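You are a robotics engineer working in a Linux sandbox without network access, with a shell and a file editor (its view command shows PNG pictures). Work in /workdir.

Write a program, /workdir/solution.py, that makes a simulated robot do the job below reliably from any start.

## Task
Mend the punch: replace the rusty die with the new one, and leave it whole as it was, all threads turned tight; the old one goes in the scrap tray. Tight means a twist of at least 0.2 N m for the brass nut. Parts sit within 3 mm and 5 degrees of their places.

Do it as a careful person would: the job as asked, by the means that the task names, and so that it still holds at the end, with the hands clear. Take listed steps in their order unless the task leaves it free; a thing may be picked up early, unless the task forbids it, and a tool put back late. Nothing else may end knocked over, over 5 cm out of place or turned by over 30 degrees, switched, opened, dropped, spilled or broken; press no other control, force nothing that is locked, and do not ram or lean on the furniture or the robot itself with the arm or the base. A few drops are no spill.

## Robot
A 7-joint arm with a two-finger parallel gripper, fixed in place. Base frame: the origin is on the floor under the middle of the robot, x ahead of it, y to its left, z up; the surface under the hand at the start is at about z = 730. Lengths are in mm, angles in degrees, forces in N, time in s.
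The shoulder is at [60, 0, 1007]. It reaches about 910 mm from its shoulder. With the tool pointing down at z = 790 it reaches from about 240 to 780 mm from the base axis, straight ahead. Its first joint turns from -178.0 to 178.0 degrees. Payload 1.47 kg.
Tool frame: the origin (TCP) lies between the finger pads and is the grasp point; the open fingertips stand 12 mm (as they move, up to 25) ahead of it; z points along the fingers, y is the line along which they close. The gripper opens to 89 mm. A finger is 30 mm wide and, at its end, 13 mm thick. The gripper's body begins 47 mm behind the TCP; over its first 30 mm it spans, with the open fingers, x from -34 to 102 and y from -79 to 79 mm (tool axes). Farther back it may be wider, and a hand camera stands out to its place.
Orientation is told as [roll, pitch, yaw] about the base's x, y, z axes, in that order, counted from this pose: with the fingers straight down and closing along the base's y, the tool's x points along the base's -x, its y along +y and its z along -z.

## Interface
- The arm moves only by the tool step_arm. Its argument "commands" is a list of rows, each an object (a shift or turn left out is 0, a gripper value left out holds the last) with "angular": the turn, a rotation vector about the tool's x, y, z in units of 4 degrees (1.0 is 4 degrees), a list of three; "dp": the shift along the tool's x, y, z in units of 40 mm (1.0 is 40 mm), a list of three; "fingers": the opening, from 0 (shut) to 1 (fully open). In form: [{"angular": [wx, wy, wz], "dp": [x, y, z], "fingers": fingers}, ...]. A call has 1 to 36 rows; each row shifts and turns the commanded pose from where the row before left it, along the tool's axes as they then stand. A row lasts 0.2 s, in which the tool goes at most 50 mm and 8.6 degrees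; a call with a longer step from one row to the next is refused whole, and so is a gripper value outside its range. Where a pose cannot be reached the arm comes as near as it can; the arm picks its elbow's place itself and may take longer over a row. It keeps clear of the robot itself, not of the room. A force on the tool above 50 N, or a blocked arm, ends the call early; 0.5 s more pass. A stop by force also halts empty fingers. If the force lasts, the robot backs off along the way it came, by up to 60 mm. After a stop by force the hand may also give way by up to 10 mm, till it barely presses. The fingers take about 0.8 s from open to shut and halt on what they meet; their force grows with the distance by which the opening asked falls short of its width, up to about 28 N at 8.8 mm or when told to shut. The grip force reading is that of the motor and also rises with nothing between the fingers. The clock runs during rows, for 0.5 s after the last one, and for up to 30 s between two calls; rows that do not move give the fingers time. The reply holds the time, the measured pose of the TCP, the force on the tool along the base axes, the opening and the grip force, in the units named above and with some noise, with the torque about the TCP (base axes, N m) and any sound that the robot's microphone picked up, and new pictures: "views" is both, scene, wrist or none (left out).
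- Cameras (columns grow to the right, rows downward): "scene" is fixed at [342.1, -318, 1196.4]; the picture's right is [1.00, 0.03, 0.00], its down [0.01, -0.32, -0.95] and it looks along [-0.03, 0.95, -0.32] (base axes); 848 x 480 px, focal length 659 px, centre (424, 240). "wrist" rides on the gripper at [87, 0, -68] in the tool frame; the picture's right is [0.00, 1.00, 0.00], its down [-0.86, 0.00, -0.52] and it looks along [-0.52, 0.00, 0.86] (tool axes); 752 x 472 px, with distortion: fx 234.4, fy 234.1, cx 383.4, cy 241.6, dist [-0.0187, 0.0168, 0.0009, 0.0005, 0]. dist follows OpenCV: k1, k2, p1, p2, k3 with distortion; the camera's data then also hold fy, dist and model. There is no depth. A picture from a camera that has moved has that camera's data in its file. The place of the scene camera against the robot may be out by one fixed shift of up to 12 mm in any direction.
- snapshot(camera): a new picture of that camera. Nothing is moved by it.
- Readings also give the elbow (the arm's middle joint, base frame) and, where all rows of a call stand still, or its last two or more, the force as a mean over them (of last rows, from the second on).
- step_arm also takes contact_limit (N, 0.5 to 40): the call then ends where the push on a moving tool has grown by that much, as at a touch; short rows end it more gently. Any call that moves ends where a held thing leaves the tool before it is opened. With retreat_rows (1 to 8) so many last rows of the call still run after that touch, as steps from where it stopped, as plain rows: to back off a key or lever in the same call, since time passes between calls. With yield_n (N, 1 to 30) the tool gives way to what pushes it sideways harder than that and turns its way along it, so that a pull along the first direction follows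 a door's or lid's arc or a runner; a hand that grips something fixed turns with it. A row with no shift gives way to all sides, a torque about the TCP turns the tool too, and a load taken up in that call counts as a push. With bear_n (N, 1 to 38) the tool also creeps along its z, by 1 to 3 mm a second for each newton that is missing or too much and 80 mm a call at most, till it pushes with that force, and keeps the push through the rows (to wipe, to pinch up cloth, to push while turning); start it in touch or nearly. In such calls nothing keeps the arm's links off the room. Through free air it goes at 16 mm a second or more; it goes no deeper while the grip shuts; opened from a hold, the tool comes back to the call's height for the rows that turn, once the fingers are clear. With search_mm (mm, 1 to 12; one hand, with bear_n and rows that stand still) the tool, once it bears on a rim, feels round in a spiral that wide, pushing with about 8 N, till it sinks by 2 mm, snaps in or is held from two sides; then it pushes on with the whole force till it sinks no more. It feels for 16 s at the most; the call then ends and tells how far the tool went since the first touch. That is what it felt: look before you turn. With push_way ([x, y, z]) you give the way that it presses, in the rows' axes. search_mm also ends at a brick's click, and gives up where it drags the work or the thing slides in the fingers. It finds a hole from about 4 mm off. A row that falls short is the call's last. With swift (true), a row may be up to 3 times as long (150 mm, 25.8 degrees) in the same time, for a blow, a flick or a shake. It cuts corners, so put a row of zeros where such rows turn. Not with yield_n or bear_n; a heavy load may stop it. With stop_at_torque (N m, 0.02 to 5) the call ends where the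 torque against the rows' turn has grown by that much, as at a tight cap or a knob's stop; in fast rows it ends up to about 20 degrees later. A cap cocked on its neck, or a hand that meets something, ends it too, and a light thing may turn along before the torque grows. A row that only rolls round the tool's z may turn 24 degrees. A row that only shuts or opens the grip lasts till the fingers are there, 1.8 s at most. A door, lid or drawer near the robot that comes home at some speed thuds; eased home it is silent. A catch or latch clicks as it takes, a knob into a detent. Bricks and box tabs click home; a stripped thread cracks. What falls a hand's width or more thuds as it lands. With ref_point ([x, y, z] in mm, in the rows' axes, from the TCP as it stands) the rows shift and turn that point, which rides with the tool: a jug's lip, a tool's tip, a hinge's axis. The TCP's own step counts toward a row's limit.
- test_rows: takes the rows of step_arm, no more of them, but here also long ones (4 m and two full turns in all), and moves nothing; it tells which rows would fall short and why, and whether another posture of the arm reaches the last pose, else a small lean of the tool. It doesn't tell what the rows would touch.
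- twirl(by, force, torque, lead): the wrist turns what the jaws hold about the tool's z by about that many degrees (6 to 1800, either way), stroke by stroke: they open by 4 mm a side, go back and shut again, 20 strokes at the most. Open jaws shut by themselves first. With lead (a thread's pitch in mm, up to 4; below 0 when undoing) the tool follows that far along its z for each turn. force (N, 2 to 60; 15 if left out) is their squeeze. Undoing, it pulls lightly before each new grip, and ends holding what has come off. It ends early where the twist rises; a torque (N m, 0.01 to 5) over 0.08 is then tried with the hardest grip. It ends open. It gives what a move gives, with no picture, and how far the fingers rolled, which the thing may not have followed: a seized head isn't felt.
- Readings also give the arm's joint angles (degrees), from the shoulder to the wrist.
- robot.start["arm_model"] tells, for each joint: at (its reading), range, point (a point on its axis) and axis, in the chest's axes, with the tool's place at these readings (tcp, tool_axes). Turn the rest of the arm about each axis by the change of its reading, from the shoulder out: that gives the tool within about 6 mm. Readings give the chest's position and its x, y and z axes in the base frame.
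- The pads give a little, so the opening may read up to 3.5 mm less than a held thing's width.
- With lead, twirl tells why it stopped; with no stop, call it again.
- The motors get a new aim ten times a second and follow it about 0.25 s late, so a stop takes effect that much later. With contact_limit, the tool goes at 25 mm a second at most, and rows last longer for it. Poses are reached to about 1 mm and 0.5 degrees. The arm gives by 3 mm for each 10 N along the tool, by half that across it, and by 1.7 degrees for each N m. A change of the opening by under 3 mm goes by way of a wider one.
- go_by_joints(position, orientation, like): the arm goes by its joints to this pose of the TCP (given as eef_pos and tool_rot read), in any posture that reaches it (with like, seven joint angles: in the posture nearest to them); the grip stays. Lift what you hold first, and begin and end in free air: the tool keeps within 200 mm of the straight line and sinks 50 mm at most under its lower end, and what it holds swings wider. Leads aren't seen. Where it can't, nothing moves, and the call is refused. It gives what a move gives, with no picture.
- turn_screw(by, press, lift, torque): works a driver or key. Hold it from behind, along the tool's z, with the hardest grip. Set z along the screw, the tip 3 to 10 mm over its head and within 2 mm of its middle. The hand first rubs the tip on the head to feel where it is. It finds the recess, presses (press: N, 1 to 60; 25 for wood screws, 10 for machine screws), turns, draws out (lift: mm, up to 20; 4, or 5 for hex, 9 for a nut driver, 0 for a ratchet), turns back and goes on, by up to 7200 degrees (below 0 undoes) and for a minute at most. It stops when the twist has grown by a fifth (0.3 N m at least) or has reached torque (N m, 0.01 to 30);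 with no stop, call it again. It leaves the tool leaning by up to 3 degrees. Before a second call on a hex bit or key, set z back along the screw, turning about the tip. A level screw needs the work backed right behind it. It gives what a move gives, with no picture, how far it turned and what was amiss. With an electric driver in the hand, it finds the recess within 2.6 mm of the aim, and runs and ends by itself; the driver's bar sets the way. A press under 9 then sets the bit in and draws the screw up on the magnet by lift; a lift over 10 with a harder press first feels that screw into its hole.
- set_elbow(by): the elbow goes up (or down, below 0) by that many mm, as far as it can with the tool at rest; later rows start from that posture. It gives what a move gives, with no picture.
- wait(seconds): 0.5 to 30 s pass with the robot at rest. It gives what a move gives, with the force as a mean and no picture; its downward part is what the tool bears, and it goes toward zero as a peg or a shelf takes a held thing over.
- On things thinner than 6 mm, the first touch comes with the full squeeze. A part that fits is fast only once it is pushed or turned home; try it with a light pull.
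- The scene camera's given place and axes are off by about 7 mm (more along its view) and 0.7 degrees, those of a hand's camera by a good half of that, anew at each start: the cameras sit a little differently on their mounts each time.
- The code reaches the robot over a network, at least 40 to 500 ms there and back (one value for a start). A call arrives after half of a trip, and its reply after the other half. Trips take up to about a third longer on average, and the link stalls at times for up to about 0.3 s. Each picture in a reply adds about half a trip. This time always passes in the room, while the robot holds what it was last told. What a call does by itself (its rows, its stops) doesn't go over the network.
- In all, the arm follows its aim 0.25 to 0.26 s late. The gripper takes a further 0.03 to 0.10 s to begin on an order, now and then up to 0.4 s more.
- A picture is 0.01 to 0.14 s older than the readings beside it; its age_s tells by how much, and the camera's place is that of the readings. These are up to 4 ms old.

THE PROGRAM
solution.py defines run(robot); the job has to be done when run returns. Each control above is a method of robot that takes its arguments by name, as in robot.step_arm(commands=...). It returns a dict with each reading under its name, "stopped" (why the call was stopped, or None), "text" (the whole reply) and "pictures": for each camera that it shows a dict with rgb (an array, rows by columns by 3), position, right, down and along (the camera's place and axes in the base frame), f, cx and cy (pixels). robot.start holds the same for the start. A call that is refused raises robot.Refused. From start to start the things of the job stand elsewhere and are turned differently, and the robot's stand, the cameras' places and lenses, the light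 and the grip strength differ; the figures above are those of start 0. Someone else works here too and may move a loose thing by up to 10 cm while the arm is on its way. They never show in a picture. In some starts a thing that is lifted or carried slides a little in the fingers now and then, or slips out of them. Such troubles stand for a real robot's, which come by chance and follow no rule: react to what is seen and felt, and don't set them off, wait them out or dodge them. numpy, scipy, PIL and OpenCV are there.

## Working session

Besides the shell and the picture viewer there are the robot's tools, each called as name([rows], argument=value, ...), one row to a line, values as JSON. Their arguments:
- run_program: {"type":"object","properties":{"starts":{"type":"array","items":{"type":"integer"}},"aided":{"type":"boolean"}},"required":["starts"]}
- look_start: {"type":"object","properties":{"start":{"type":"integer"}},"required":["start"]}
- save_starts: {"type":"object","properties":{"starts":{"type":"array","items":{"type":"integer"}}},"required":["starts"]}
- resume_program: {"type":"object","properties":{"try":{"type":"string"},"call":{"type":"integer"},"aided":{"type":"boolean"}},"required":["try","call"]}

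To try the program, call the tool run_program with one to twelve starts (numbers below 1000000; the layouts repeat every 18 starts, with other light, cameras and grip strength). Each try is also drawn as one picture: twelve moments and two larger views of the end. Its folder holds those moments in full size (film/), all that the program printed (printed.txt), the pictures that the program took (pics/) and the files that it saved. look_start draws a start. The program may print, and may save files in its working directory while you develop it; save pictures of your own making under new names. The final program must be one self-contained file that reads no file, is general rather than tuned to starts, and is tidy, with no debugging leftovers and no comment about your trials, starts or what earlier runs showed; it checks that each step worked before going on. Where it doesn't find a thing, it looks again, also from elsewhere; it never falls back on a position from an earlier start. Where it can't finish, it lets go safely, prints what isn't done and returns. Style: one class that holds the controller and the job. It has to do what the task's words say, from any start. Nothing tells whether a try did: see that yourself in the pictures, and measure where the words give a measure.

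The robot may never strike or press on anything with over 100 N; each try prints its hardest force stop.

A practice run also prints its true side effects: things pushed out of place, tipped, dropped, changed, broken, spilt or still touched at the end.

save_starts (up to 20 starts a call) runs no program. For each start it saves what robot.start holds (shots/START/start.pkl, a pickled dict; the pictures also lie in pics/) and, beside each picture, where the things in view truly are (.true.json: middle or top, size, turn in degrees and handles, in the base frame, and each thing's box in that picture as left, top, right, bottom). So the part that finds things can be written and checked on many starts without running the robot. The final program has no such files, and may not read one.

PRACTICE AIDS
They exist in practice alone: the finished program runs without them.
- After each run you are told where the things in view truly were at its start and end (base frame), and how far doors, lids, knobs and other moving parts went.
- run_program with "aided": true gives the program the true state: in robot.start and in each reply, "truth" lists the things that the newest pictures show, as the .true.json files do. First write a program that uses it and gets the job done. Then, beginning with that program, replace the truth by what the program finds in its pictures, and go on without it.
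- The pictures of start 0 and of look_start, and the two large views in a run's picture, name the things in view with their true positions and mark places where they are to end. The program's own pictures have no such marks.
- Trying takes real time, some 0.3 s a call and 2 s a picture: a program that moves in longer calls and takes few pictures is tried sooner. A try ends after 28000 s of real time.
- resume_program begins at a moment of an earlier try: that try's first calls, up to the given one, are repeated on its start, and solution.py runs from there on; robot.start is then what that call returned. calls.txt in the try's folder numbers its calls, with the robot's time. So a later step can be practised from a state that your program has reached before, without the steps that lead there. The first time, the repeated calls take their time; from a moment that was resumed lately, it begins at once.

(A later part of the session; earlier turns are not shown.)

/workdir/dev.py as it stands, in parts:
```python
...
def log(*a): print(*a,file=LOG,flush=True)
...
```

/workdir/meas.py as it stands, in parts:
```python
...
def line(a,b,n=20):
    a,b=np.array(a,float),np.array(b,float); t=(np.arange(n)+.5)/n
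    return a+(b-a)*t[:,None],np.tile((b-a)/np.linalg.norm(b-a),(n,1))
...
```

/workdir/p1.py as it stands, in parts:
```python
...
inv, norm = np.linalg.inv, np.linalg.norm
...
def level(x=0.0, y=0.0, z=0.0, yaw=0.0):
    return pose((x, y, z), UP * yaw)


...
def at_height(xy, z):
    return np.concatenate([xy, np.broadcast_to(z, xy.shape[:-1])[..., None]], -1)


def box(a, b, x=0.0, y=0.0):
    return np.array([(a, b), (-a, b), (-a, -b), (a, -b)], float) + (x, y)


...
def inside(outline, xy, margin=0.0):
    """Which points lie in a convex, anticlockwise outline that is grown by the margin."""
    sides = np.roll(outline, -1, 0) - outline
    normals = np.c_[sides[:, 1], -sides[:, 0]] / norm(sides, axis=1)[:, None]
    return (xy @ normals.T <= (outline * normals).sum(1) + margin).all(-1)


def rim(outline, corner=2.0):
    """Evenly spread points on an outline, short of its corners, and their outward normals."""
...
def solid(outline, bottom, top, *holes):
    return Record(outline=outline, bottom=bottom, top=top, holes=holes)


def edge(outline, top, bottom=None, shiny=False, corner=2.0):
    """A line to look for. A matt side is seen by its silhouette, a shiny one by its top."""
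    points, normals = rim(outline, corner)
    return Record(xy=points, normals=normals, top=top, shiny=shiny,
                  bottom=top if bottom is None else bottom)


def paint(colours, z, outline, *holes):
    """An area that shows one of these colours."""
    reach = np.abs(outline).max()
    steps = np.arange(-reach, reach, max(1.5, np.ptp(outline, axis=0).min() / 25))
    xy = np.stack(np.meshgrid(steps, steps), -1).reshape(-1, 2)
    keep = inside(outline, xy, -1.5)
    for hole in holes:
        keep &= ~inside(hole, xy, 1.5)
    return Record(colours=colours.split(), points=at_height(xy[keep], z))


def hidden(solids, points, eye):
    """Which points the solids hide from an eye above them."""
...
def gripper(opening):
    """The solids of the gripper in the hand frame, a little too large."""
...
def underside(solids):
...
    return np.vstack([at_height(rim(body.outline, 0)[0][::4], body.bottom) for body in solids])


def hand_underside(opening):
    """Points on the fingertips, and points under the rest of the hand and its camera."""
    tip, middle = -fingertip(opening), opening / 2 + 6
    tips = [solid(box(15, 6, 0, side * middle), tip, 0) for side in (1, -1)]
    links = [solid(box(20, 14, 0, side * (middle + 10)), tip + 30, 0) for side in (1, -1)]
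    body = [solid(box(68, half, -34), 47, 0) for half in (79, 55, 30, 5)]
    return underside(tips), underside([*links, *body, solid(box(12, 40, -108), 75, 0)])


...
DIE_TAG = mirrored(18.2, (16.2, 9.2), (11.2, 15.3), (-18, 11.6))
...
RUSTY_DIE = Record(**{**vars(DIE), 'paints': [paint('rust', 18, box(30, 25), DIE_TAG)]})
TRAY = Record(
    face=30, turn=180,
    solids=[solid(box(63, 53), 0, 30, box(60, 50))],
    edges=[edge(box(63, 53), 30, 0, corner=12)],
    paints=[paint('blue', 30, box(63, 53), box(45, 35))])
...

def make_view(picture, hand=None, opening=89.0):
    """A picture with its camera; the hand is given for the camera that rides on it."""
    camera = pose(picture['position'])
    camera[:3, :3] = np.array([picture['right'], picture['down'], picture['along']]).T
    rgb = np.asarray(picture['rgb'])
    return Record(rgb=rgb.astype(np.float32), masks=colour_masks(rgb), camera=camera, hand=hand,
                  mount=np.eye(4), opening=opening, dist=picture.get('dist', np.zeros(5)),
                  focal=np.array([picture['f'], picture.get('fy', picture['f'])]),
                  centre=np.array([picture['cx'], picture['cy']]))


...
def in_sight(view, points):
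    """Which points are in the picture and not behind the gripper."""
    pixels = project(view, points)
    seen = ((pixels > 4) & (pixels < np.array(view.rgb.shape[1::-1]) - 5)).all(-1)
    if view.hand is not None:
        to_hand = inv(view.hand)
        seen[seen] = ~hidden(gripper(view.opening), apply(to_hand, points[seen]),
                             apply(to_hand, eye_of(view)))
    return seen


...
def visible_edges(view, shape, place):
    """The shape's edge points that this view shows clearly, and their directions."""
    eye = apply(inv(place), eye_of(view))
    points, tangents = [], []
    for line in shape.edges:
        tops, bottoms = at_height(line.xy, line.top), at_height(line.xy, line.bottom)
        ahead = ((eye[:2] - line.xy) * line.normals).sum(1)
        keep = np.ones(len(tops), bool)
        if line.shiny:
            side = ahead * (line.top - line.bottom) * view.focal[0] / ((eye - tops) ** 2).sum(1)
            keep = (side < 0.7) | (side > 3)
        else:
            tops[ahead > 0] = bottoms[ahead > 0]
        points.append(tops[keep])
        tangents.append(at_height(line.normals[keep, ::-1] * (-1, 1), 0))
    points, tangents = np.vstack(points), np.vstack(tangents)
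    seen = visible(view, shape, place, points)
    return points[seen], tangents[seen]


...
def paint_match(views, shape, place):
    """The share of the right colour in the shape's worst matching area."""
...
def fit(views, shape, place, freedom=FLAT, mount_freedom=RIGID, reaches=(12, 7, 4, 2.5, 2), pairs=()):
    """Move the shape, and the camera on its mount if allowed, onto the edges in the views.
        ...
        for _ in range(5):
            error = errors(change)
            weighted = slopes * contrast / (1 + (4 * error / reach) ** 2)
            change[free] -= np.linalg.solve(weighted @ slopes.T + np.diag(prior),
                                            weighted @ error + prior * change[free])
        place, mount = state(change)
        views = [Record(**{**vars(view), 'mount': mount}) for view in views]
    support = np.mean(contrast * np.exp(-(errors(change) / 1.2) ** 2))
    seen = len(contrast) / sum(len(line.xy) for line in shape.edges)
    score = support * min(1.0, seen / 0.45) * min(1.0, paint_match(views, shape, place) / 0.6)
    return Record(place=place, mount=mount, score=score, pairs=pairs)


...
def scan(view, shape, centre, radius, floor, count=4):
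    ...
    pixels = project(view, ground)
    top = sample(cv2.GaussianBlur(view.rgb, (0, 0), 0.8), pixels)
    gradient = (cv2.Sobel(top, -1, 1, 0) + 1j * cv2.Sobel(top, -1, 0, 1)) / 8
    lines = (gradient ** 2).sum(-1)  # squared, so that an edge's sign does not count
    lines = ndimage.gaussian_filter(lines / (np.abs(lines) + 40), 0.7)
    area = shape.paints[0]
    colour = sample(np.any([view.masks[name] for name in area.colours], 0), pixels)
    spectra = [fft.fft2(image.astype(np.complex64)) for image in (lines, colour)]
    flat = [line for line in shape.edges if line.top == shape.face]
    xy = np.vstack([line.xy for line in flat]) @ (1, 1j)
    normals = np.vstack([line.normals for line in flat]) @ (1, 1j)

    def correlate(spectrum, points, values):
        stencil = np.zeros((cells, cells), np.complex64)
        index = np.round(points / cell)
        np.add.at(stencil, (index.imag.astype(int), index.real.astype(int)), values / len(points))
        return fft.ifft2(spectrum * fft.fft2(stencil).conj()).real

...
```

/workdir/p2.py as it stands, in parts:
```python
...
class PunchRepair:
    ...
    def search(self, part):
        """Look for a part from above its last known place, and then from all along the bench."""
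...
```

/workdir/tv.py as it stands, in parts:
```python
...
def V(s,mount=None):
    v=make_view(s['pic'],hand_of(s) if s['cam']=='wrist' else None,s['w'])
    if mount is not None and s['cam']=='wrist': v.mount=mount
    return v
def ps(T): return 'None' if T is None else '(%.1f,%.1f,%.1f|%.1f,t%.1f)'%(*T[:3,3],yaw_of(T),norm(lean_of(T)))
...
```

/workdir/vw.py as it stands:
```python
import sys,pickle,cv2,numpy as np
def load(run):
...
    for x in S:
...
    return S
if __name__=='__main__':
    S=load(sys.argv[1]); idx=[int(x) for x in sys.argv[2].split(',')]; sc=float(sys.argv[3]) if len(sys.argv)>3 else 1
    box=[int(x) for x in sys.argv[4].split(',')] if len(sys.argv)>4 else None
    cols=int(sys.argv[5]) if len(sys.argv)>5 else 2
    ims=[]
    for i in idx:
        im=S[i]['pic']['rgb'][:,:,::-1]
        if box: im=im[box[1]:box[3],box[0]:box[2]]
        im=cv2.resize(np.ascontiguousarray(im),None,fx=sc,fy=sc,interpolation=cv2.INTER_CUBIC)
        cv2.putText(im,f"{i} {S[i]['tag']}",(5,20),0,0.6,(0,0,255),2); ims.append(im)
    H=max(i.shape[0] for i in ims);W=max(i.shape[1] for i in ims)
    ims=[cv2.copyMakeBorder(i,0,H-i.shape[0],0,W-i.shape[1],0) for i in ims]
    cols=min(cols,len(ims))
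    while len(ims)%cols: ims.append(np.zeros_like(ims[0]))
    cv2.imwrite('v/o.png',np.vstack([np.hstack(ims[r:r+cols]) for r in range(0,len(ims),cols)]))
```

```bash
        log('#%d'%CALLS[0],o['clock'],_stack(),'n%d'%len(k['commands']),_rel(j,j.hand),'F',*o.get('mean force',o['force']),'Tz',o['torque'][2],'w',o['gripper_width'],'q7',round(o['joint angles'][6]),('STOP '+o['stopped'][:110].replace('stopped in ','').replace('the force on the tool changed by as much as was asked','touch')) if o['stopped'] else '',*[x[:200] for x in o['text'].split('\n') if x.startswith(('sound','heard','search','felt','it ')) or 'microphone' in x])
        if 'wrist' in (o.get('pictures') or {}):
            p=dict(o['pictures']['wrist']); SHOTS.append({'tag':'%d %s'%(CALLS[0],_stack()),'cam':'wrist','pic':p,'truth':o.get('truth'),'eef_pos':o['eef_pos'],'tool_rot':o['tool_rot'],'w':o['gripper_width'],'mount':j.mount,'punch':j.punch,'hold':j.hold if j.held else None})
            log('  PIC',len(SHOTS)-1,*[t['name'].replace('punch ','').replace('stripper ','').replace('brass ','')+_rel(j,level(*t['centre'][:2],t.get('foot_top_z',t['centre'][2:])[0],t['yaw'])).replace('t0.0','t%s'%t.get('tilt')) for t in o.get('truth') or [] if 'centre' in t and t['name'] not in('leaflet',) and norm(np.array(t['centre'][:2])-o['eef_pos'][:2])<30])
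        return o
    def __getattr__(s,n): return getattr(s.r,n)
def _wrap(name,fmt):
    f=getattr(PunchRepair,name)
    def g(self,*a,**k):
        o=f(self,*a,**k); log('  >',name,fmt(self,a,o)); return o
    setattr(PunchRepair,name,g)
_wrap('survey',lambda j,a,o:(_ps(j.punch),np.round([*j.mount[:3,3],*rotation_of(j.mount)],2).tolist()))
_wrap('detect',lambda j,a,o:(a[1].name,a[4:],_rel(j,o.place),round(float(o.score),2)))
_wrap('measure_hold',lambda j,a,o:(_ps(j.hold),_rel(j,j.hand@j.hold)))
_wrap('approach',lambda j,a,o:(a[0].name,_rel(j,a[0].place)))
_wrap('free_spot',lambda j,a,o:_rel(j,o))
_wrap('recover',lambda j,a,o:str(a[0]))
for _n in ('resting_fit','fit'):
    def _mk(f,n):
        def g(*a,**k):
            o=f(*a,**k); c=sys._getframe(1).f_code.co_name
            if c in ('approach','insert','measure_hold','survey','inspect','check'): log('  >',n,c,_rel(JOB[0],o.place),round(float(o.score),2))
            return o
        return g
    globals()[_n]=_mk(globals()[_n],_n)
JOB=[None]
def run(robot):
    s=Spy(robot); j=PunchRepair(s); s.job=JOB[0]=j
    try: j.run()
    except Exception: traceback.print_exc(file=sys.stdout)
    finally:
        for x in SHOTS: x['pic']['rgb']=cv2.imencode('.png',x['pic']['rgb'])[1]
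        pickle.dump(SHOTS,open('shots.pkl','wb')); print('clock',j.state['clock'],'calls',CALLS[0])
        if hasattr(j,'clutter'): cv2.imwrite('map.png',np.dstack([j.wood*255,np.clip(j.clutter-730,0,255),(j.height_at(j.map_points(),0)-730)*2.8]).astype(np.uint8))
E
cat > vw_patch.py <<'E'
s=open('vw.py').read()
s=s.replace("def load(run): return pickle.load(open(f'runs/{run}/shots.pkl','rb'))","""def load(run):
    S=pickle.load(open(f'runs/{run}/shots.pkl','rb'))
    for x in S:
        if x['pic']['rgb'].ndim<3: x['pic']['rgb']=cv2.imdecode(x['pic']['rgb'],1)
    return S""")
open('vw.py','w').write(s)
E
python vw_patch.py; rm vw_patch.py; cat p1.py p2.py dev.py > solution.py; python -c "import ast;ast.parse(open('solution.py').read())"; python t1.py 2>&1 | head -12
```

```text
1 [198.0, 537.0] -45.0 [0.92 0.93 0.93 0.88 0.9  0.91] | (198.0,537.6,730.0|-45.0,t0.0) 0.93 [0.33, -0.16, -2.41, 0.15, 0.01, 0.18] 4.9
2 [163.0, 502.0] -45.0 [0.93 0.91 0.91 0.84 0.91 0.91] | (162.7,502.0,730.0|-45.2,t0.0) 0.94 [-3.55, 5.27, 3.32, 0.38, -0.17, 0.04] 4.4
4 [127.0, 537.0] -45.0 [0.94 0.94 0.94 0.95 0.94 0.94] | (126.9,537.4,730.0|-45.2,t0.0) 0.93 [-0.83, 2.66, 1.35, -0.13, -0.13, 0.35] 3.9
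6 [198.0, 537.0] -45.0 [0.95 0.95 0.92 0.91 0.86 0.94] | (197.6,537.6,730.0|-45.2,t0.0) 0.91 [-1.18, 0.73, 3.77, -0.2, -0.01, -0.09] 3.8
7 [163.0, 502.0] -45.0 [0.95 0.94 0.91 0.91 0.93 0.94] | (162.4,501.5,730.0|-45.2,t0.0) 0.93 [5.97, 3.76, -6.03, 0.11, 0.13, 0.09] 4.6
8 [233.0, 431.0] -45.0 [0.93 0.91 0.95 0.91 0.53 0.92] | (233.6,431.5,730.0|-45.2,t0.0) 0.92 [-2.73, 2.62, -1.39, -0.02, 0.07, 0.18] 3.5
9 [420.0, 290.0] -90.0 [0.92 0.92 0.9  0.91 0.89 0.91] | (420.2,289.5,730.0|-90.1,t0.0) 0.92 [3.36, 0.11, 2.84, -0.1, 0.28, 0.24] 4.3
12 [198.0, 467.0] -45.0 [0.94 0.93 0.95 0.92 0.94 0.94] | (197.3,466.6,730.0|-45.5,t0.0) 0.92 [0.48, -1.69, -7.19, -0.09, -0.18, 0.34] 4.0
13 [269.0, 396.0] -45.0 [0.93 0.93 0.9  0.92 0.83 0.95] | (268.9,395.9,730.0|-44.9,t0.0) 0.93 [0.25, -3.8, -5.44, 0.28, 0.06, -0.02] 4.3
15 [233.0, 502.0] -45.0 [0.94 0.93 0.93 0.89 0.92 0.93] | (233.6,502.0,730.0|-45.0,t0.0) 0.92 [0.28, 3.1, -5.94, 0.12, 0.17, 0.17] 3.1
16 [420.0, 190.0] -90.0 [0.93 0.93 0.93 0.91 0.93 0.93] | (419.7,189.8,730.0|-90.4,t0.0) 0.91 [2.5, 0.96, 5.3, -0.3, -0.27, 0.29] 4.1
17 [269.0, 537.0] -45.0 [0.94 0.93 0.92 0.91 0.94 0.95] | (268.7,537.8,730.0|-44.8,t0.0) 0.93 [-1.98, -0.36, 5.85, -0.14, -0.18, -0.04] 3.9
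```

run_program(starts=[1,9], aided=true)

```text
start 1: the program ran to its end; ended at 840 s after 408 calls; force stops 1, the hardest at 79 N; side effects: none; picture: runs/022_start1/film.png
truly, at the start (base frame, mm): die middle [387.0, 403.0, 739.0], turned 139.0 degrees; stripper pad middle [198.0, 537.0, 777.0], turned -45.0 degrees; punch head middle [198.0, 537.0, 795.0], turned -45.0 degrees; brass nut middle [163.0, 573.0, 803.0], turned -45.0 degrees; brass nut middle [233.0, 502.0, 803.0], turned -45.0 degrees; rusty die middle [198.0, 537.0, 761.0], turned -45.0 degrees; scrap tray top [302.0, 623.0, 734.0], turned -130.0 degrees; scrap tray middle [302.0, 623.0, 745.0], turned -130.0 degrees
truly, at the end (base frame, mm): die middle [387.0, 403.0, 739.0], turned 139.0 degrees; stripper pad middle [56.0, 679.0, 737.0], turned -45.0 degrees; punch head middle [269.0, 341.0, 752.0], turned -45.0 degrees; brass nut middle [303.0, 430.0, 737.0], turned -88.0 degrees; brass nut middle [48.0, 601.0, 737.0], turned 108.0 degrees; rusty die middle [297.0, 627.0, 743.0], turned -40.0 degrees; scrap tray top [302.0, 623.0, 734.0], turned -130.0 degrees; scrap tray middle [302.0, 623.0, 745.0], turned -130.0 degrees; leaflet middle [482.0, 773.0, 863.0], turned -40.0 degrees
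Trying again: the rusty die is not seen in the tray.
Trying again: the rusty die is not seen in the tray.
Trying again: the rusty die is not seen in the tray.
Trying again: the rusty die is not seen in the tray.
Trying again: the rusty die is not seen in the tray.
Trying again: the rusty die is not seen in the tray.
Trying again: the rusty die is not seen in the tray.
Stopped: the rusty die could not be put in its place. Not done: scrapping the rusty die, fitting the new die, fitting the pad, fitting the head, fitting the first nut, fitting the second nut.
clock 839.6 calls 408

start 9: the program ran to its end; ended at 802 s after 437 calls; force stops 0; side effects: none; picture: runs/022_start9/film.png
truly, at the start (base frame, mm): die middle [528.0, 102.0, 739.0], turned -151.0 degrees; stripper pad middle [420.0, 290.0, 777.0], turned -90.0 degrees; punch head middle [420.0, 290.0, 795.0], turned -90.0 degrees; brass nut middle [420.0, 340.0, 803.0], turned -90.0 degrees; brass nut middle [420.0, 240.0, 803.0], turned -90.0 degrees; rusty die middle [420.0, 290.0, 761.0], turned -90.0 degrees; scrap tray top [558.0, 238.0, 734.0], turned -174.0 degrees; scrap tray middle [558.0, 238.0, 745.0], turned -174.0 degrees; leaflet middle [775.0, 332.0, 863.0], turned -86.0 degrees
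truly, at the end (base frame, mm): die middle [528.0, 102.0, 739.0], turned -151.0 degrees; stripper pad middle [340.0, 491.0, 737.0], turned -90.0 degrees; punch head middle [341.0, 99.0, 752.0], turned -90.0 degrees; brass nut middle [421.0, 141.0, 737.0], turned -146.0 degrees; brass nut middle [419.0, 438.0, 737.0], turned 36.0 degrees; rusty die middle [558.0, 235.0, 743.0], turned -84.0 degrees; scrap tray top [558.0, 238.0, 734.0], turned -174.0 degrees; scrap tray middle [558.0, 238.0, 745.0], turned -174.0 degrees; leaflet middle [775.0, 332.0, 863.0], turned -86.0 degrees
Trying again: the rusty die is not seen in the tray.
Trying again: the rusty die is not seen in the tray.
Trying again: the rusty die is not seen in the tray.
Trying again: the rusty die is not seen in the tray.
Trying again: the rusty die is not seen in the tray.
Trying again: the rusty die is not seen in the tray.
Trying again: the rusty die is not seen in the tray.
Stopped: the rusty die could not be put in its place. Not done: scrapping the rusty die, fitting the new die, fitting the pad, fitting the head, fitting the first nut, fitting the second nut.
clock 802.1 calls 437
```

```bash
cd /workdir && cat > lg.py <<'E'
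import sys,re
run=sys.argv[1]; a,b=int(sys.argv[2]),int(sys.argv[3]); pat=sys.argv[4] if len(sys.argv)>4 else '.'; W=int(sys.argv[5]) if len(sys.argv)>5 else 170
n=0
for l in open(f'runs/{run}/log.txt'):
    m=re.match(r'#(\d+)',l)
    if m: n=int(m.group(1))
    if a<=n<=b and re.search(pat,l): print(re.sub(r'\.0(?=[ ,|)])','',l.rstrip()).replace(',t0)',')')[:W])
E
python lg.py 022_start1 0 60; python lg.py 022_start1 61 290 'PIC|>|STOP' | head -90
```

```text
#1 4.6 prepare.survey.move n7 (-0.8,0.5,229.5|90.4,t0.3) F -1.1 -0.6 0.4 Tz 0.01 w 88.9 q7 -152
#2 5.7 prepare.survey.look n1 (-0.7,0.2,229.4|90.2,t0.2) F -0.02 0.17 -0.01 Tz -0.01 w 88.9 q7 -151
  PIC 0 pad(-1.5,-1.9,40|-0.1) head(-1.5,-1.9,43|-0.1) rusty die(-1.5,-1.9,22|-0.1)
#3 9.8 prepare.survey.move n13 (-69.2,0.6,165.6|-0.3,t0.3) F -0.7 0.9 1.1 Tz 0 w 88.9 q7 -59
#4 10.9 prepare.survey.look n1 (-69,0.7,165.3|-0.1,t0.3) F -0.21 0.02 0.09 Tz 0.02 w 88.9 q7 -59
  PIC 1 nut(-50.5,-0.4,66|-0.2)
#5 13.1 prepare.survey.move n4 (90.1,-2.2,164.8|0.1,t0.2) F -1.7 -1.1 0.4 Tz 0.02 w 88.9 q7 -72
#6 14.5 prepare.survey.look n1 (90.4,-1.8,164.8|-0,t0.3) F -0.44 -0.01 -0.08 Tz -0.03 w 88.9 q7 -72
  PIC 2
#7 18.4 prepare.survey.move n12 (-1.4,-27.5,146.5|-90.3,t0.2) F 0.4 0.1 0.2 Tz 0.01 w 88.9 q7 24
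#8 19.5 prepare.survey.look n1 (-1.5,-27.7,146.4|-90.2,t0.2) F 0.04 0.1 -0.05 Tz -0.03 w 88.9 q7 24
  PIC 3 pad(-0.3,-1.3,40|-0.2) head(-0.3,-1.3,43|-0.2) rusty die(-0.3,-1.3,22|-0.2)
#9 23.6 prepare.survey.move n12 (70.9,-0.8,166|-179.9,t0.2) F -0.5 -0.2 -0.2 Tz 0 w 88.9 q7 102
#10 24.7 prepare.survey.look n1 (71.2,-0.6,166.1|-179.7,t0.2) F 0.04 -0.26 -0.14 Tz 0 w 88.9 q7 102
  PIC 4 nut(49.2,-1.5,66|-0.2)
#11 27.3 prepare.survey.move n5 (-92.3,0.2,164.6|179.8,t0.4) F -0.1 -1.2 -0.9 Tz 0 w 88.9 q7 115
#12 28.4 prepare.survey.look n1 (-92,-0.1,164.4|179.8,t0.4) F -0.11 -0.04 -0.05 Tz -0.01 w 88.9 q7 115
  PIC 5
  > fit survey (-0.8,-0.9,0|-0.2) 0.9
  > survey ('(198,537.7,730|-45)', [0.21, -0.15, -2.37, 0.19, 0.04, 0.21])
  > detect ('new die', (), '(228.7,37.7,0|-175.4)', 0.96)
  > detect ('scrap tray', (), '(13,130.2,4.4|94.7,t2.1)', 0.98)
#13 37.2 take_off.set_fingers n1 (-91.2,0.4,164.3|180,t0.4) F -0.12 0.18 -0.17 Tz 0.01 w 34.4 q7 115
#14 39.3 take_off.travel n5 (-47.9,0.5,117.6|180,t0.3) F -0.2 0.1 1.1 Tz 0.01 w 34.4 q7 109
#15 40.5 take_off.settle.move n1 (-50.8,0,111.5|180,t0.3) F 0.6 -0.7 -0.3 Tz 0 w 34.4 q7 110
#16 41.6 take_off.settle.move n1 (-50.8,-0.2,110.4|-179.9,t0.2) F 0 0.1 1 Tz -0.03 w 34.4 q7 109
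#17 42.8 take_off.settle.move n1 (-49,0.3,109.6|-179.9,t0.1) F -0.2 0.3 -0.7 Tz -0.01 w 34.4 q7 109
#18 44.2 take_off.settle.move n1 (-50.1,-0.7,111.3|-179.9,t0.4) F -0.1 0.7 0.1 Tz 0.02 w 34.4 q7 110
#19 45.3 take_off.settle.move n1 (-49.7,0.1,110.3|179.6,t0.1) F -0.2 -0.2 0.1 Tz -0.02 w 34.4 q7 110
#20 47.3 take_off.lower.move n5 (-50.3,1.4,94.1|179.6,t0.1) F 0.1 -0.1 -0.7 Tz 0.03 w 34.4 q7 109
#21 48.4 loosen.regrip.let_go.set_fingers n1 (-50.4,1.2,94.4|179.6,t0.2) F 0.17 -0.08 -0.09 Tz 0.01 w 34.4 q7 109
#22 49.5 take_off.loosen.regrip.wind n1 (-50.5,1.2,94.4|179.1,t0.1) F -1.1 0.3 0.9 Tz 0.02 w 34.4 q7 110
#23 50.7 take_off.loosen.regrip.move n1 (-50.2,-0.4,93.1|179.1,t0.1) F 0.2 -0.5 0.3 Tz 0 w 34.4 q7 110
#24 52.5 take_off.loosen.regrip.set_fingers n2 (-50,-0.2,93.1|179.1,t0.1) F 0.26 -0.14 0.22 Tz 0.02 w 27 q7 110
#25 56.5 take_off.loosen n15 (-50.3,-1,92.4|-106.6,t0.1) F 0.1 0.1 0.5 Tz -0.2 w 25.9 q7 42
#26 57.8 loosen.regrip.let_go.set_fingers n1 (-50.3,-0.9,92.5|-106,t0.1) F 0.17 0.11 0.09 Tz -0.02 w 35.3 q7 42
#27 58.9 take_off.loosen.regrip.wind n1 (-50.4,-0.9,92.4|-106.5,t0.1) F -0.6 -0.4 -1.2 Tz 0 w 35.3 q7 42
#28 60 take_off.loosen.regrip.move n1 (-49.8,-0.1,93.4|-106.5,t0.1) F 0.8 -0.6 0.6 Tz 0.02 w 35.3 q7 42
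#29 61.9 take_off.loosen.regrip.set_fingers n2 (-49.9,0.3,93.5|-106.5,t0.3) F 0.63 0.93 0.06 Tz 0.02 w 25.8 q7 42
#30 63.1 take_off.loosen n7 (-50.1,0,93.3|-105.2,t0.3) F -0.2 0.8 0.5 Tz 0.3 w 25.8 q7 41 STOP row 2: the torque grew by the amount asked; the commanded pose is now the m
#31 64.4 take_off.loosen.set_fingers n1 (-50.1,0,93.3|-105.8,t0.3) F -0.33 -0.05 0.06 Tz 0.03 w 35.1 q7 41
#32 65.7 take_off.loosen.braced_stroke.move n2 (-49.7,0.7,96.1|-95.2,t0.3) F -0.2 -0.8 0.2 Tz -0.01 w 35.1 q7 32
#33 66.8 loosen.braced_stroke.settle.move n1 (-50.1,-0.6,94.9|-94.8,t0.3) F -0.2 0.6 -0.3 Tz 0.01 w 35.1 q7 31
#34 68 loosen.braced_stroke.settle.move n1 (-49.9,-0.7,95.5|-95.3,t0.5) F -0.4 0.4 -0.3 Tz -0.01 w 35.1 q7 32
#35 69.1 loosen.braced_stroke.settle.move n1 (-49.6,0.5,95.6|-94.8,t0.3) F 0.5 -0.3 -0.6 Tz 0.01 w 35.1 q7 32
#36 70.3 loosen.braced_stroke.settle.move n1 (-51.2,0.2,95.7|-94.8,t0.2) F 0 0.9 0.3 Tz -0.03 w 35.1 q7 32
#37 71.4 loosen.braced_stroke.settle.move n1 (-49.4,0.3,95.5|-95.3,t0.3) F 0.4 -0.8 0.5 Tz 0.01 w 35.1 q7 32
#38 73.4 take_off.loosen.braced_stroke n3 (-48.8,-0.9,95|-95.3,t4.9) F -0.16 1.6 -0.03 Tz 0.03 w 26.8 q7 32
#39 74.6 take_off.loosen.braced_stroke n1 (-48.8,-1.1,95|-95.4,t5.1) F 1.6 1.4 6.7 Tz 0 w 26.8 q7 32
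#40 75.7 take_off.loosen.braced_stroke n1 (-48.8,-1.2,94.9|-95.6,t5.6) F 3.8 3.6 11.1 Tz -0.02 w 26.8 q7 32
#41 77 take_off.loosen.braced_stroke n1 (-48.8,-1.4,94.9|-95.8,t6) F 5.8 3.1 15.4 Tz -0.09 w 26.8 q7 33
#42 78.2 take_off.loosen.braced_stroke n1 (-48.7,-1.6,94.8|-96,t6.4) F 8.5 8.7 14.6 Tz -0.09 w 26.8 q7 33
#43 79.4 take_off.loosen.braced_stroke n1 (-49.2,-1.2,93.1|-95.5,t5.2) F 0.5 -2.9 19.7 Tz -0.08 w 26.8 q7 32
#44 80.5 take_off.loosen.braced_stroke n1 (-49.3,-1,92.9|-95.4,t4.7) F -3.7 -8.1 22.8 Tz -0.07 w 26.8 q7 32
#45 81.6 take_off.loosen.braced_stroke n1 (-49.2,-0.8,92.8|-91,t4.6) F -6.3 -11.6 23.7 Tz -0.47 w 26.8 q7 27
#46 82.8 take_off.loosen.braced_stroke n1 (-49.1,-1.7,92.7|-86.1,t4.7) F -2.6 -2.5 18.5 Tz -0.48 w 26.8 q7 23
#47 84 take_off.loosen.braced_stroke n1 (-48.7,-2.9,92.4|-81.1,t4.9) F -2.2 -0.8 16.8 Tz -0.42 w 26.8 q7 18
#48 85.1 take_off.loosen.braced_stroke n1 (-48.2,-4.1,92.6|-75.9,t4.8) F -2 -3.5 19 Tz -0.38 w 26.5 q7 13
#49 86.2 take_off.loosen.braced_stroke n1 (-47.6,-4.7,92.7|-71.4,t4.6) F -5.2 -7.4 22.1 Tz -0.52 w 26.7 q7 9
#50 87.3 take_off.loosen.braced_stroke n1 (-47.2,-4.6,92.7|-66.4,t4.4) F -3.1 -8.4 21.1 Tz -0.52 w 26.7 q7 3
#51 88.6 take_off.loosen.braced_stroke n1 (-46.6,-4.6,92.6|-61.1,t4.5) F -4.8 -9.7 19.6 Tz -0.47 w 26.7 q7 -2
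#52 89.7 take_off.loosen.braced_stroke n1 (-46.3,-4.2,92.6|-56.1,t4.4) F -4.5 -16.3 24.5 Tz -0.42 w 26.7 q7 -7
#53 90.8 take_off.loosen.braced_stroke n1 (-46.3,-3.8,92.6|-50.9,t4.2) F -4.4 -16.9 21.1 Tz -0.33 w 26.7 q7 -12
#54 92 take_off.loosen.braced_stroke n1 (-46,-3.3,92.6|-45.7,t4.1) F -3.3 -18.5 21.7 Tz -0.19 w 26.7 q7 -17
#55 93.2 take_off.loosen.braced_stroke n1 (-45.8,-3,92.5|-40.9,t4.1) F -2.6 -21.5 23.2 Tz -0.15 w 26.7 q7 -21
#56 94.3 take_off.loosen.braced_stroke n1 (-45.6,-2.6,92.4|-35.7,t3.9) F -0.9 -22.4 21 Tz -0.13 w 26.7 q7 -26
#57 95.5 take_off.loosen.braced_stroke n1 (-45.3,-2.2,92.3|-30.7,t4) F 0.1 -20.4 19.6 Tz -0.2 w 26.7 q7 -31
#58 96.6 take_off.loosen.braced_stroke n1 (-45.3,-1.7,92.2|-26,t3.7) F 0.8 -25 22.6 Tz -0.13 w 26.7 q7 -35
#59 97.8 take_off.loosen.braced_stroke.relax n1 (-45.2,-2,92.2|-25.9,t4.3) F 5 4.2 1.9 Tz -0.21 w 26.7 q7 -35
#60 98.9 take_off.loosen.braced_stroke.relax n1 (-45.2,-2,92.2|-25.9,t4.3) F 2.7 1.6 1.7 Tz -0.19 w 26.7 q7 -35
#100 180.5 take_off.rise.move n2 (-50,-0.2,101|94.9,t0.1) F -0.1 -0.4 -0.6 Tz 0 w 26.4 q7 -143 STOP row 2: touch; the commanded pose now lies on the ro
#106 193.4 take_off.rise.move n2 (-50.2,0.5,102.2|95.1,t0.4) F -0.8 -2.5 -1.7 Tz 0.02 w 26.5 q7 -143 STOP row 2: touch; the commanded pose now lies on the ro
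  > free_spot (150,0,0|180)
  PIC 6 nut(149.7,1.7,23|-42)
  > fit measure_hold (151.3,2.4,25.2|-179.7,t0.2) 0.92
  > measure_hold ('(-0.2,-0.3,-28.8|-0,t1.9)', '(149.4,2.3,23.7|-179.7,t1.7)')
#118 224.5 park.set_down.lower.move n8 (149.8,-2.3,29.3|179.8,t1.9) F 0.6 -0.2 0.7 Tz -0.01 w 26.4 q7 95 STOP row 8: touch; the commanded pose now lies on the ro
#169 330.1 take_off.rise.move n2 (50.1,0.2,100.9|87.4,t0.3) F 0.1 1.3 0.2 Tz 0.01 w 26.6 q7 -143 STOP row 2: touch; the commanded pose now lies on the ro
#175 342.6 take_off.rise.move n2 (50.1,-0.1,100.7|88.2,t0.1) F 1.3 -0.7 0.1 Tz 0.04 w 25.9 q7 -143 STOP row 2: touch; the commanded pose now lies on the ro
  > free_spot (-150,-60,0|-0)
  PIC 7 nut(-149.4,-58.4,21|153)
  > fit measure_hold (-151.9,-58.7,23.4|-0,t0.1) 0.72
  > measure_hold ('(0.9,0.1,-30|-0,t0.2)', '(-149,-58.7,20.6|-0,t0.1)')
#186 368 park.set_down.lower.move n7 (-150.4,-61.4,29.6|-0,t0.2) F 0 -1 0.2 Tz 0 w 26.5 q7 -37 STOP row 7: touch; the commanded pose now lies on the ro
  PIC 8 pad(-0.2,0.3,40|-0) head(-0.2,0.3,43|-0) rusty die(-0.2,0.3,22|-0)
  > resting_fit approach (0.2,0.6,43|-0.1) 0.84
  > approach ('head', '(0.2,0.6,43|-0.1)')
  > free_spot (190,-90,0|-0)
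  PIC 9 head(190,-91,23|-0)
  > fit measure_hold (189.9,-90.5,23|-0) 0.85
  > measure_hold ('(0.5,0.3,-35.8|0.3,t0.1)', '(189.9,-90.5,23|-0)')
#204 402.8 park.set_down.lower.move n8 (188.9,-89.4,35.7|-0.3,t0.1) F 0 0.1 -3.5 Tz 0 w 44 q7 -74 STOP row 8: touch; the commanded pose now lies on the ro
  PIC 10 pad(-0.2,0.3,40|-0) rusty die(-0.2,0.3,22|-0)
  > resting_fit approach (0,0.2,40|-0.1) 0.86
  > approach ('pad', '(0,0.2,40|-0.1)')
  > free_spot (-200,0,0|-0)
#218 430.3 park.hover.travel n13 (-77.4,2.9,93.8|-2.5,t5.7) F 0.6 -0.3 -1 Tz 0.02 w 49.9 q7 -42 STOP row 9: the force on the tool passed its limit at 79 N (the readings a
  PIC 11 pad(-189.7,-1.1,18|-1,t2)
  > fit measure_hold (-198,-2.3,22.8|-1.5,t0.3) 0.42
  > measure_hold ('(10.8,0,-27.7|-0.6,t2)', '(-189.4,-1.6,20.4|-0.6,t2)')
#223 443.7 park.set_down.lower.move n7 (-211.5,-0.3,26.5|0.6,t2.3) F 0.1 -0.1 -1.2 Tz 0 w 49.9 q7 -38 STOP row 7: touch; the commanded pose now lies on the ro
  PIC 12 rusty die(-0.2,0.3,22|-0)
  > resting_fit approach (0.4,-0.1,22|0) 0.85
  > approach ('rusty die', '(0.4,-0.1,22|0)')
  PIC 13 rusty die(14.6,131.1,79|-175,t2) scrap tray(13.2,133.9,0|-85)
  > resting_fit approach (15.3,134,4.3|95.4,t2.1) 0.82
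  PIC 14 rusty die(14.6,135.3,78|5,t2) scrap tray(13.2,133.9,0|-85)
  > resting_fit approach (10.4,133.7,3.8|95.2,t0.5) 0.88
  PIC 15 rusty die(11.1,131.8,81|-175,t1) scrap tray(13.2,133.9,0|-85)
  > resting_fit approach (6.2,132.7,3.8|95.2,t0.5) 0.72
  > detect ('scrap tray', (), '(23.2,135.3,2.3|95.4,t3.9)', 0.65)
  PIC 16 rusty die(9.7,1.7,142|-0)
  > detect ('scrap tray', (), '(11.4,132.3,3.4|94.9,t0.4)', 0.92)
  PIC 17 rusty die(9,131.1,79|-175,t1) scrap tray(13.2,133.9,0|-85)
  > resting_fit approach (7.2,132.9,4.3|95.2,t0.1) 0.77
  > approach ('scrap tray', '(7.2,132.9,4.3|95.2,t0.1)')
  PIC 18 rusty die(9,131.1,79|-175,t1) scrap tray(13.2,133.9,0|-85)
  > fit measure_hold (10.3,131.2,79.8|-174.7,t0.6) 0.59
  > measure_hold ('(0.1,-0,-27.7|-0.1,t0.2)', '(9.2,131.2,79.1|-175,t0.6)')
#252 532.4 scrap.set_down.lower.move n20 (7.3,134,31.4|-174.9,t0.1) F 0.5 0.3 -1.2 Tz -0.01 w 49.9 q7 106 STOP row 20: touch; the commanded pose now lies on the r
  PIC 19 rusty die(6.9,134.6,4|-175) scrap tray(13.2,133.9,0|-85)
  > detect ('rusty die', ((4,),), '(5.7,174.7,4|-1.4)', 0.14)
  > recover the rusty die is not seen in the tray
  PIC 20 rusty die(6.9,134.6,4|-175) scrap tray(13.2,133.9,0|-85)
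  > resting_fit approach (7.1,134.3,4|-174.9) 0.94
  > approach ('rusty die', '(7.1,134.3,4|-174.9)')
  PIC 21 rusty die(8.3,133.2,80|-175) scrap tray(13.2,133.9,0|-85)
  > resting_fit approach (6.9,133.1,4.3|95.3,t0.1) 0.78
  > approach ('scrap tray', '(6.9,133.1,4.3|95.3,t0.1)')
  PIC 22 rusty die(8.3,133.2,80|-175) scrap tray(13.2,133.9,0|-85)
  > fit measure_hold (7.9,133.5,80.4|-175.2,t0.4) 0.65
  > measure_hold ('(-0.5,0.1,-27.1|0.1,t0.4)', '(7.9,133.5,80.4|-175.2,t0.4)')
#273 573.4 scrap.set_down.lower.move n21 (6,132.5,31.3|-174.7,t0.3) F 0.2 0.7 -1.7 Tz -0.02 w 49.9 q7 106 STOP row 21: touch; the commanded pose now lies on the r
  PIC 23 rusty die(6.9,133.2,4|-175) scrap tray(13.2,133.9,0|-85)
  > detect ('rusty die', ((4,),), '(12.9,173.1,11.9|-2,t10.5)', 0.18)
  > recover the rusty die is not seen in the tray
  PIC 24 rusty die(6.9,133.2,4|-175) scrap tray(13.2,133.9,0|-85)
  > resting_fit approach (7,133.2,4|-174.6) 0.96
  PIC 25 rusty die(6.9,133.2,4|-175) scrap tray(13.2,133.9,0|-85)
  > resting_fit approach (7.1,132.9,4|-174.7) 0.98
  > approach ('rusty die', '(7.1,132.9,4|-174.7)')
```

```bash
cd /workdir && python vw.py 022_start1 0,1,2,3,7,11,12,13,15,18,19,20 0.62 0,0,752,472 4 && python - <<'E'
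import cv2,numpy as np
a=cv2.imread('v/o.png'); m=np.hstack([cv2.resize(np.rot90(cv2.imread(f'runs/022_start{n}/map.png')).copy(),(560,560),interpolation=0) for n in (1,9)])
m=cv2.copyMakeBorder(m,0,0,0,a.shape[1]-m.shape[1],0); cv2.imwrite('v/o.png',np.vstack([a,m]))
E
```

```text
(no output)
```

View /workdir/v/o.png

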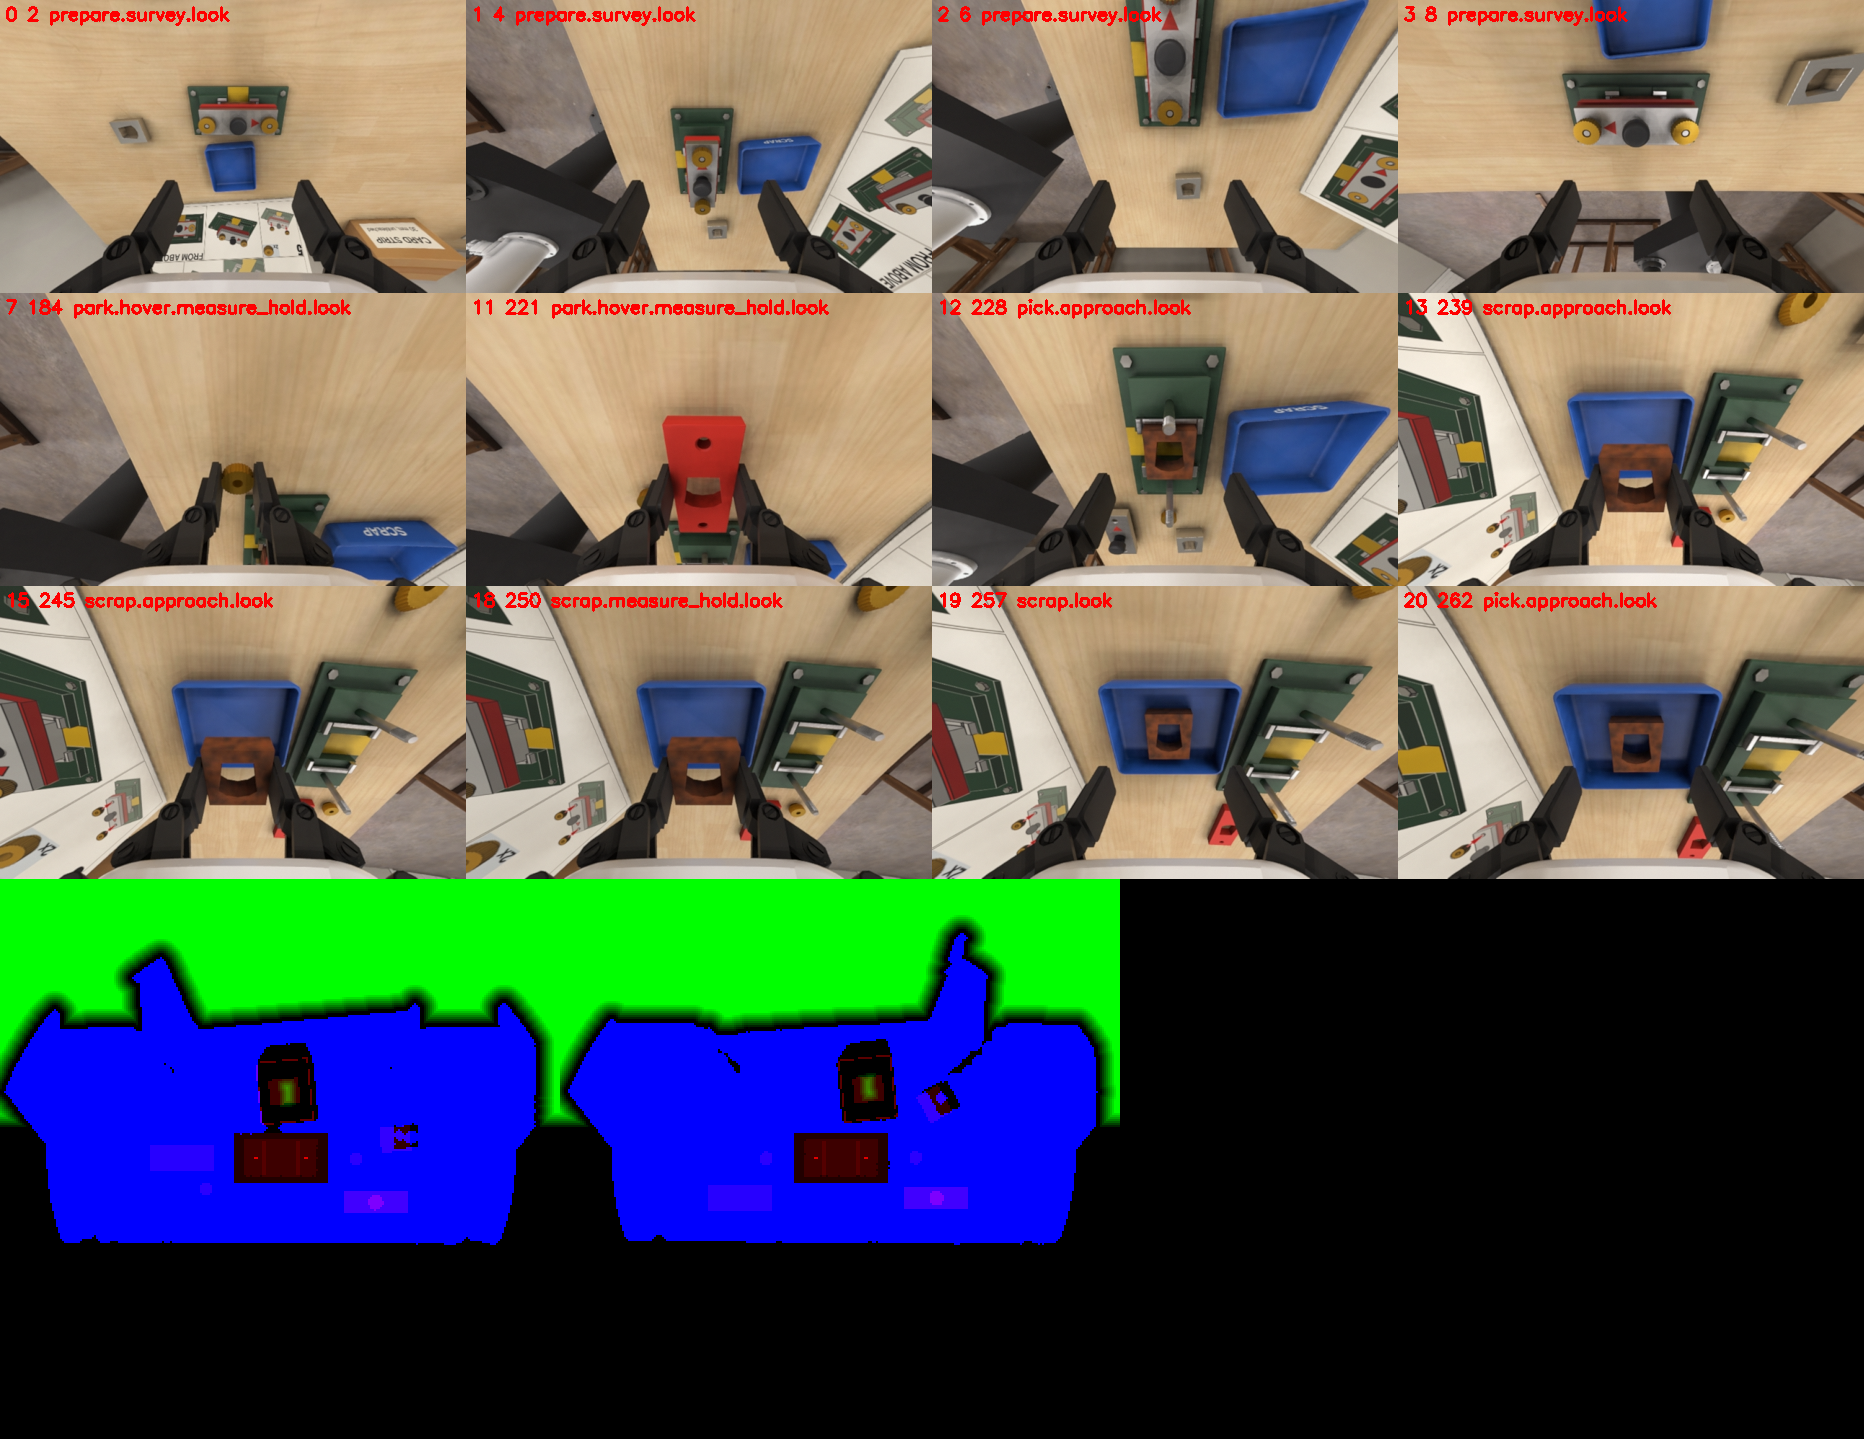

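```bash
cd /workdir && python - <<'E'
s=open('p1.py').read()
a=s.index("def edge("); b=s.index("def paint(")
s=s[:a]+'''def edge(outline, top, bottom=None, shiny=False, corner=2.0, taper=0.0):
    """A line to look for. A matt side is seen by its silhouette, a shiny one by its top."""
    xy, normals = rim(outline, corner)
    bottom = top if bottom is None else bottom
    return Record(tops=at_height(xy, top), bottoms=at_height(xy - taper * normals, bottom),
                  normals=normals, shiny=shiny)


'''+s[b:]
s=s.replace('''        tops, bottoms = at_height(line.xy, line.top), at_height(line.xy, line.bottom)
        ahead = ((eye[:2] - line.xy) * line.normals).sum(1)
        keep = np.ones(len(tops), bool)
        if line.shiny:
            side = ahead * (line.top - line.bottom) * view.focal[0] / ((eye - tops) ** 2).sum(1)
            keep = (side < 0.7) | (side > 3)
        else:
            tops[ahead > 0] = bottoms[ahead > 0]
        points.append(tops[keep])
''','''        ray, wall = eye - line.tops, line.tops - line.bottoms
        ahead, overhang = ((vector[:, :2] * line.normals).sum(1) for vector in (ray, wall))
        side = (ahead * wall[:, 2] - overhang * ray[:, 2]) * view.focal[0] / (ray ** 2).sum(1)
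        keep = (side < 0.7) | (side > 3) | (not line.shiny)  # two close edges blur into one
        points.append(np.where((side[:, None] > 0) & (not line.shiny), line.bottoms, line.tops)[keep])
''')
s=s.replace("sum(len(line.xy) for line in shape.edges)","sum(len(line.tops) for line in shape.edges)")
s=s.replace("if line.top == shape.face]\n    xy = np.vstack([line.xy for line in flat]) @ (1, 1j)","if line.tops[0, 2] == shape.face]\n    xy = np.vstack([line.tops for line in flat]) @ (1, 1j, 0)")
s=s.replace('''    """Points on the lower rims of these solids."""
    return np.vstack([at_height(rim(body.outline, 0)[0][::4], body.bottom) for body in solids])
''','''    """Points all over the undersides of these solids."""
    points = []
    for body in solids:
        steps = [np.linspace(low, high, int((high - low) / 8) + 2)
                 for low, high in zip(body.outline.min(0), body.outline.max(0))]
        xy = np.stack(np.meshgrid(*steps), -1).reshape(-1, 2)
        xy = np.vstack([body.outline, xy[inside(body.outline, xy, 0.1)]])
        points.append(at_height(xy, body.bottom))
    return np.vstack(points)
''')
s=s.replace('''    body = [solid(box(68, half, -34), 47, 0) for half in (79, 55, 30, 5)]
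    return underside(tips), underside([*links, *body, solid(box(12, 40, -108), 75, 0)])''','''    body = [solid(box(68, 79, -34), 47, 0), solid(box(12, 40, -108), 75, 0)]
    return underside(tips), underside(links + body)''')
s=s.replace('''def make_view(picture, hand=None, opening=89.0):
    """A picture with its camera; the hand is given for the camera that rides on it."""''','''def make_view(picture, hand=None, cover=()):
    """A picture with its camera. For the wrist camera, the solids in the hand cover part of it."""''')
s=s.replace("opening=opening, dist","cover=cover, dist").replace("hidden(gripper(view.opening), apply","hidden(view.cover, apply")
open('p1.py','w').write(s)
t=open('tv.py').read().replace("None,s['w'])","None,gripper(s['w'])); v.opening=s['w']").replace("    if mount is not None","    mount=s.get('mount') if mount is None else mount\n    if mount is not None"); open('tv.py','w').write(t)
E
cat > t6.py <<'E'
from tv import *
for run,c in (('022_start1',(302,623,730,-130)),('022_start9',(558,238,730,-174))):
    S=load(run); M=S[8]['mount']; idx=[0,1,2,3]+[i for i,s in enumerate(S) if 'scrap.look' in s['tag']][:1]
    vs=[V(S[i],M) for i in idx]
    for d,tp in ((0,0),(1,2),(1,3),(1.5,3),(2,3),(2,4),(2.5,4)):
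        TRAY.edges=[edge(box(63+d,53+d),30,0,corner=12,taper=tp)]; TRAY.solids=[solid(box(60,50),0,30)]
        f=fit(vs,TRAY,level(*c),(5,5,3,0,0,5)); print(d,tp,ps(f.place),round(f.score,2),end=' | ')
    print()
S=load('022_start1')
for shiny in (True,False):
    RUSTY_DIE.edges=[edge(box(30,25),18,0,shiny),edge(DIE_TAG,18,corner=1)]
    for i in (12,13,18,19,20):
        v=V(S[i]); t=[t for t in S[i]['truth'] if t['name']=='rusty die'][0]; T=level(*t['centre'][:2],t['centre'][2]-9,t['yaw'])
        f=fit([v],RUSTY_DIE,T); print(shiny,i,ps(inv(T)@f.place),round(f.score,2),round(paint_match([v],RUSTY_DIE,f.place),2),round(fit([v],RUSTY_DIE,T@level(yaw=180)).score,2))
E
python t6.py
```

```text
0 0 (302.1,621.7,731.7|-130.0,t0.0) 0.72 | 1 2 (301.1,622.8,730.6|-130.3,t0.0) 0.62 | 1 3 (301.3,623.0,731.0|-130.1,t0.0) 0.55 | 1.5 3 (301.2,622.9,729.7|-129.9,t0.0) 0.65 | 2 3 (301.5,623.0,729.0|-129.7,t0.0) 0.77 | 2 4 (301.6,623.0,729.2|-129.8,t0.0) 0.67 | 2.5 4 (301.8,623.2,728.3|-129.7,t0.0) 0.7 | 
0 0 (559.0,236.7,730.8|-174.0,t0.0) 0.75 | 1 2 (558.9,236.1,728.8|-174.0,t0.0) 0.62 | 1 3 (559.1,237.3,729.5|-174.0,t0.0) 0.55 | 1.5 3 (558.9,235.6,727.5|-173.9,t0.0) 0.56 | 2 3 (557.8,238.1,729.4|-173.9,t0.0) 0.72 | 2 4 (557.8,238.2,729.3|-173.9,t0.0) 0.65 | 2.5 4 (557.5,237.6,728.1|-173.8,t0.0) 0.73 | 
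True 12 (0.6,-0.4,0.0|0.0,t0.0) 0.84 0.99 0.67
True 13 (0.6,-0.7,0.0|-0.5,t0.0) 0.64 1.0 0.46
True 18 (-1.6,0.0,0.0|0.5,t0.0) 0.57 1.0 0.45
True 19 (-0.1,0.0,0.0|0.1,t0.0) 0.95 1.0 0.75
True 20 (-0.2,0.3,0.0|0.1,t0.0) 0.94 1.0 0.74
False 12 (0.8,-0.4,0.0|0.1,t0.0) 0.86 0.99 0.68
False 13 (0.8,-0.7,0.0|-0.6,t0.0) 0.72 0.99 0.54
False 18 (-0.8,0.0,0.0|0.6,t0.0) 0.59 1.0 0.43
False 19 (0.1,0.0,0.0|0.2,t0.0) 0.88 1.0 0.68
False 20 (0.2,0.3,0.0|0.1,t0.0) 0.89 1.0 0.69
```

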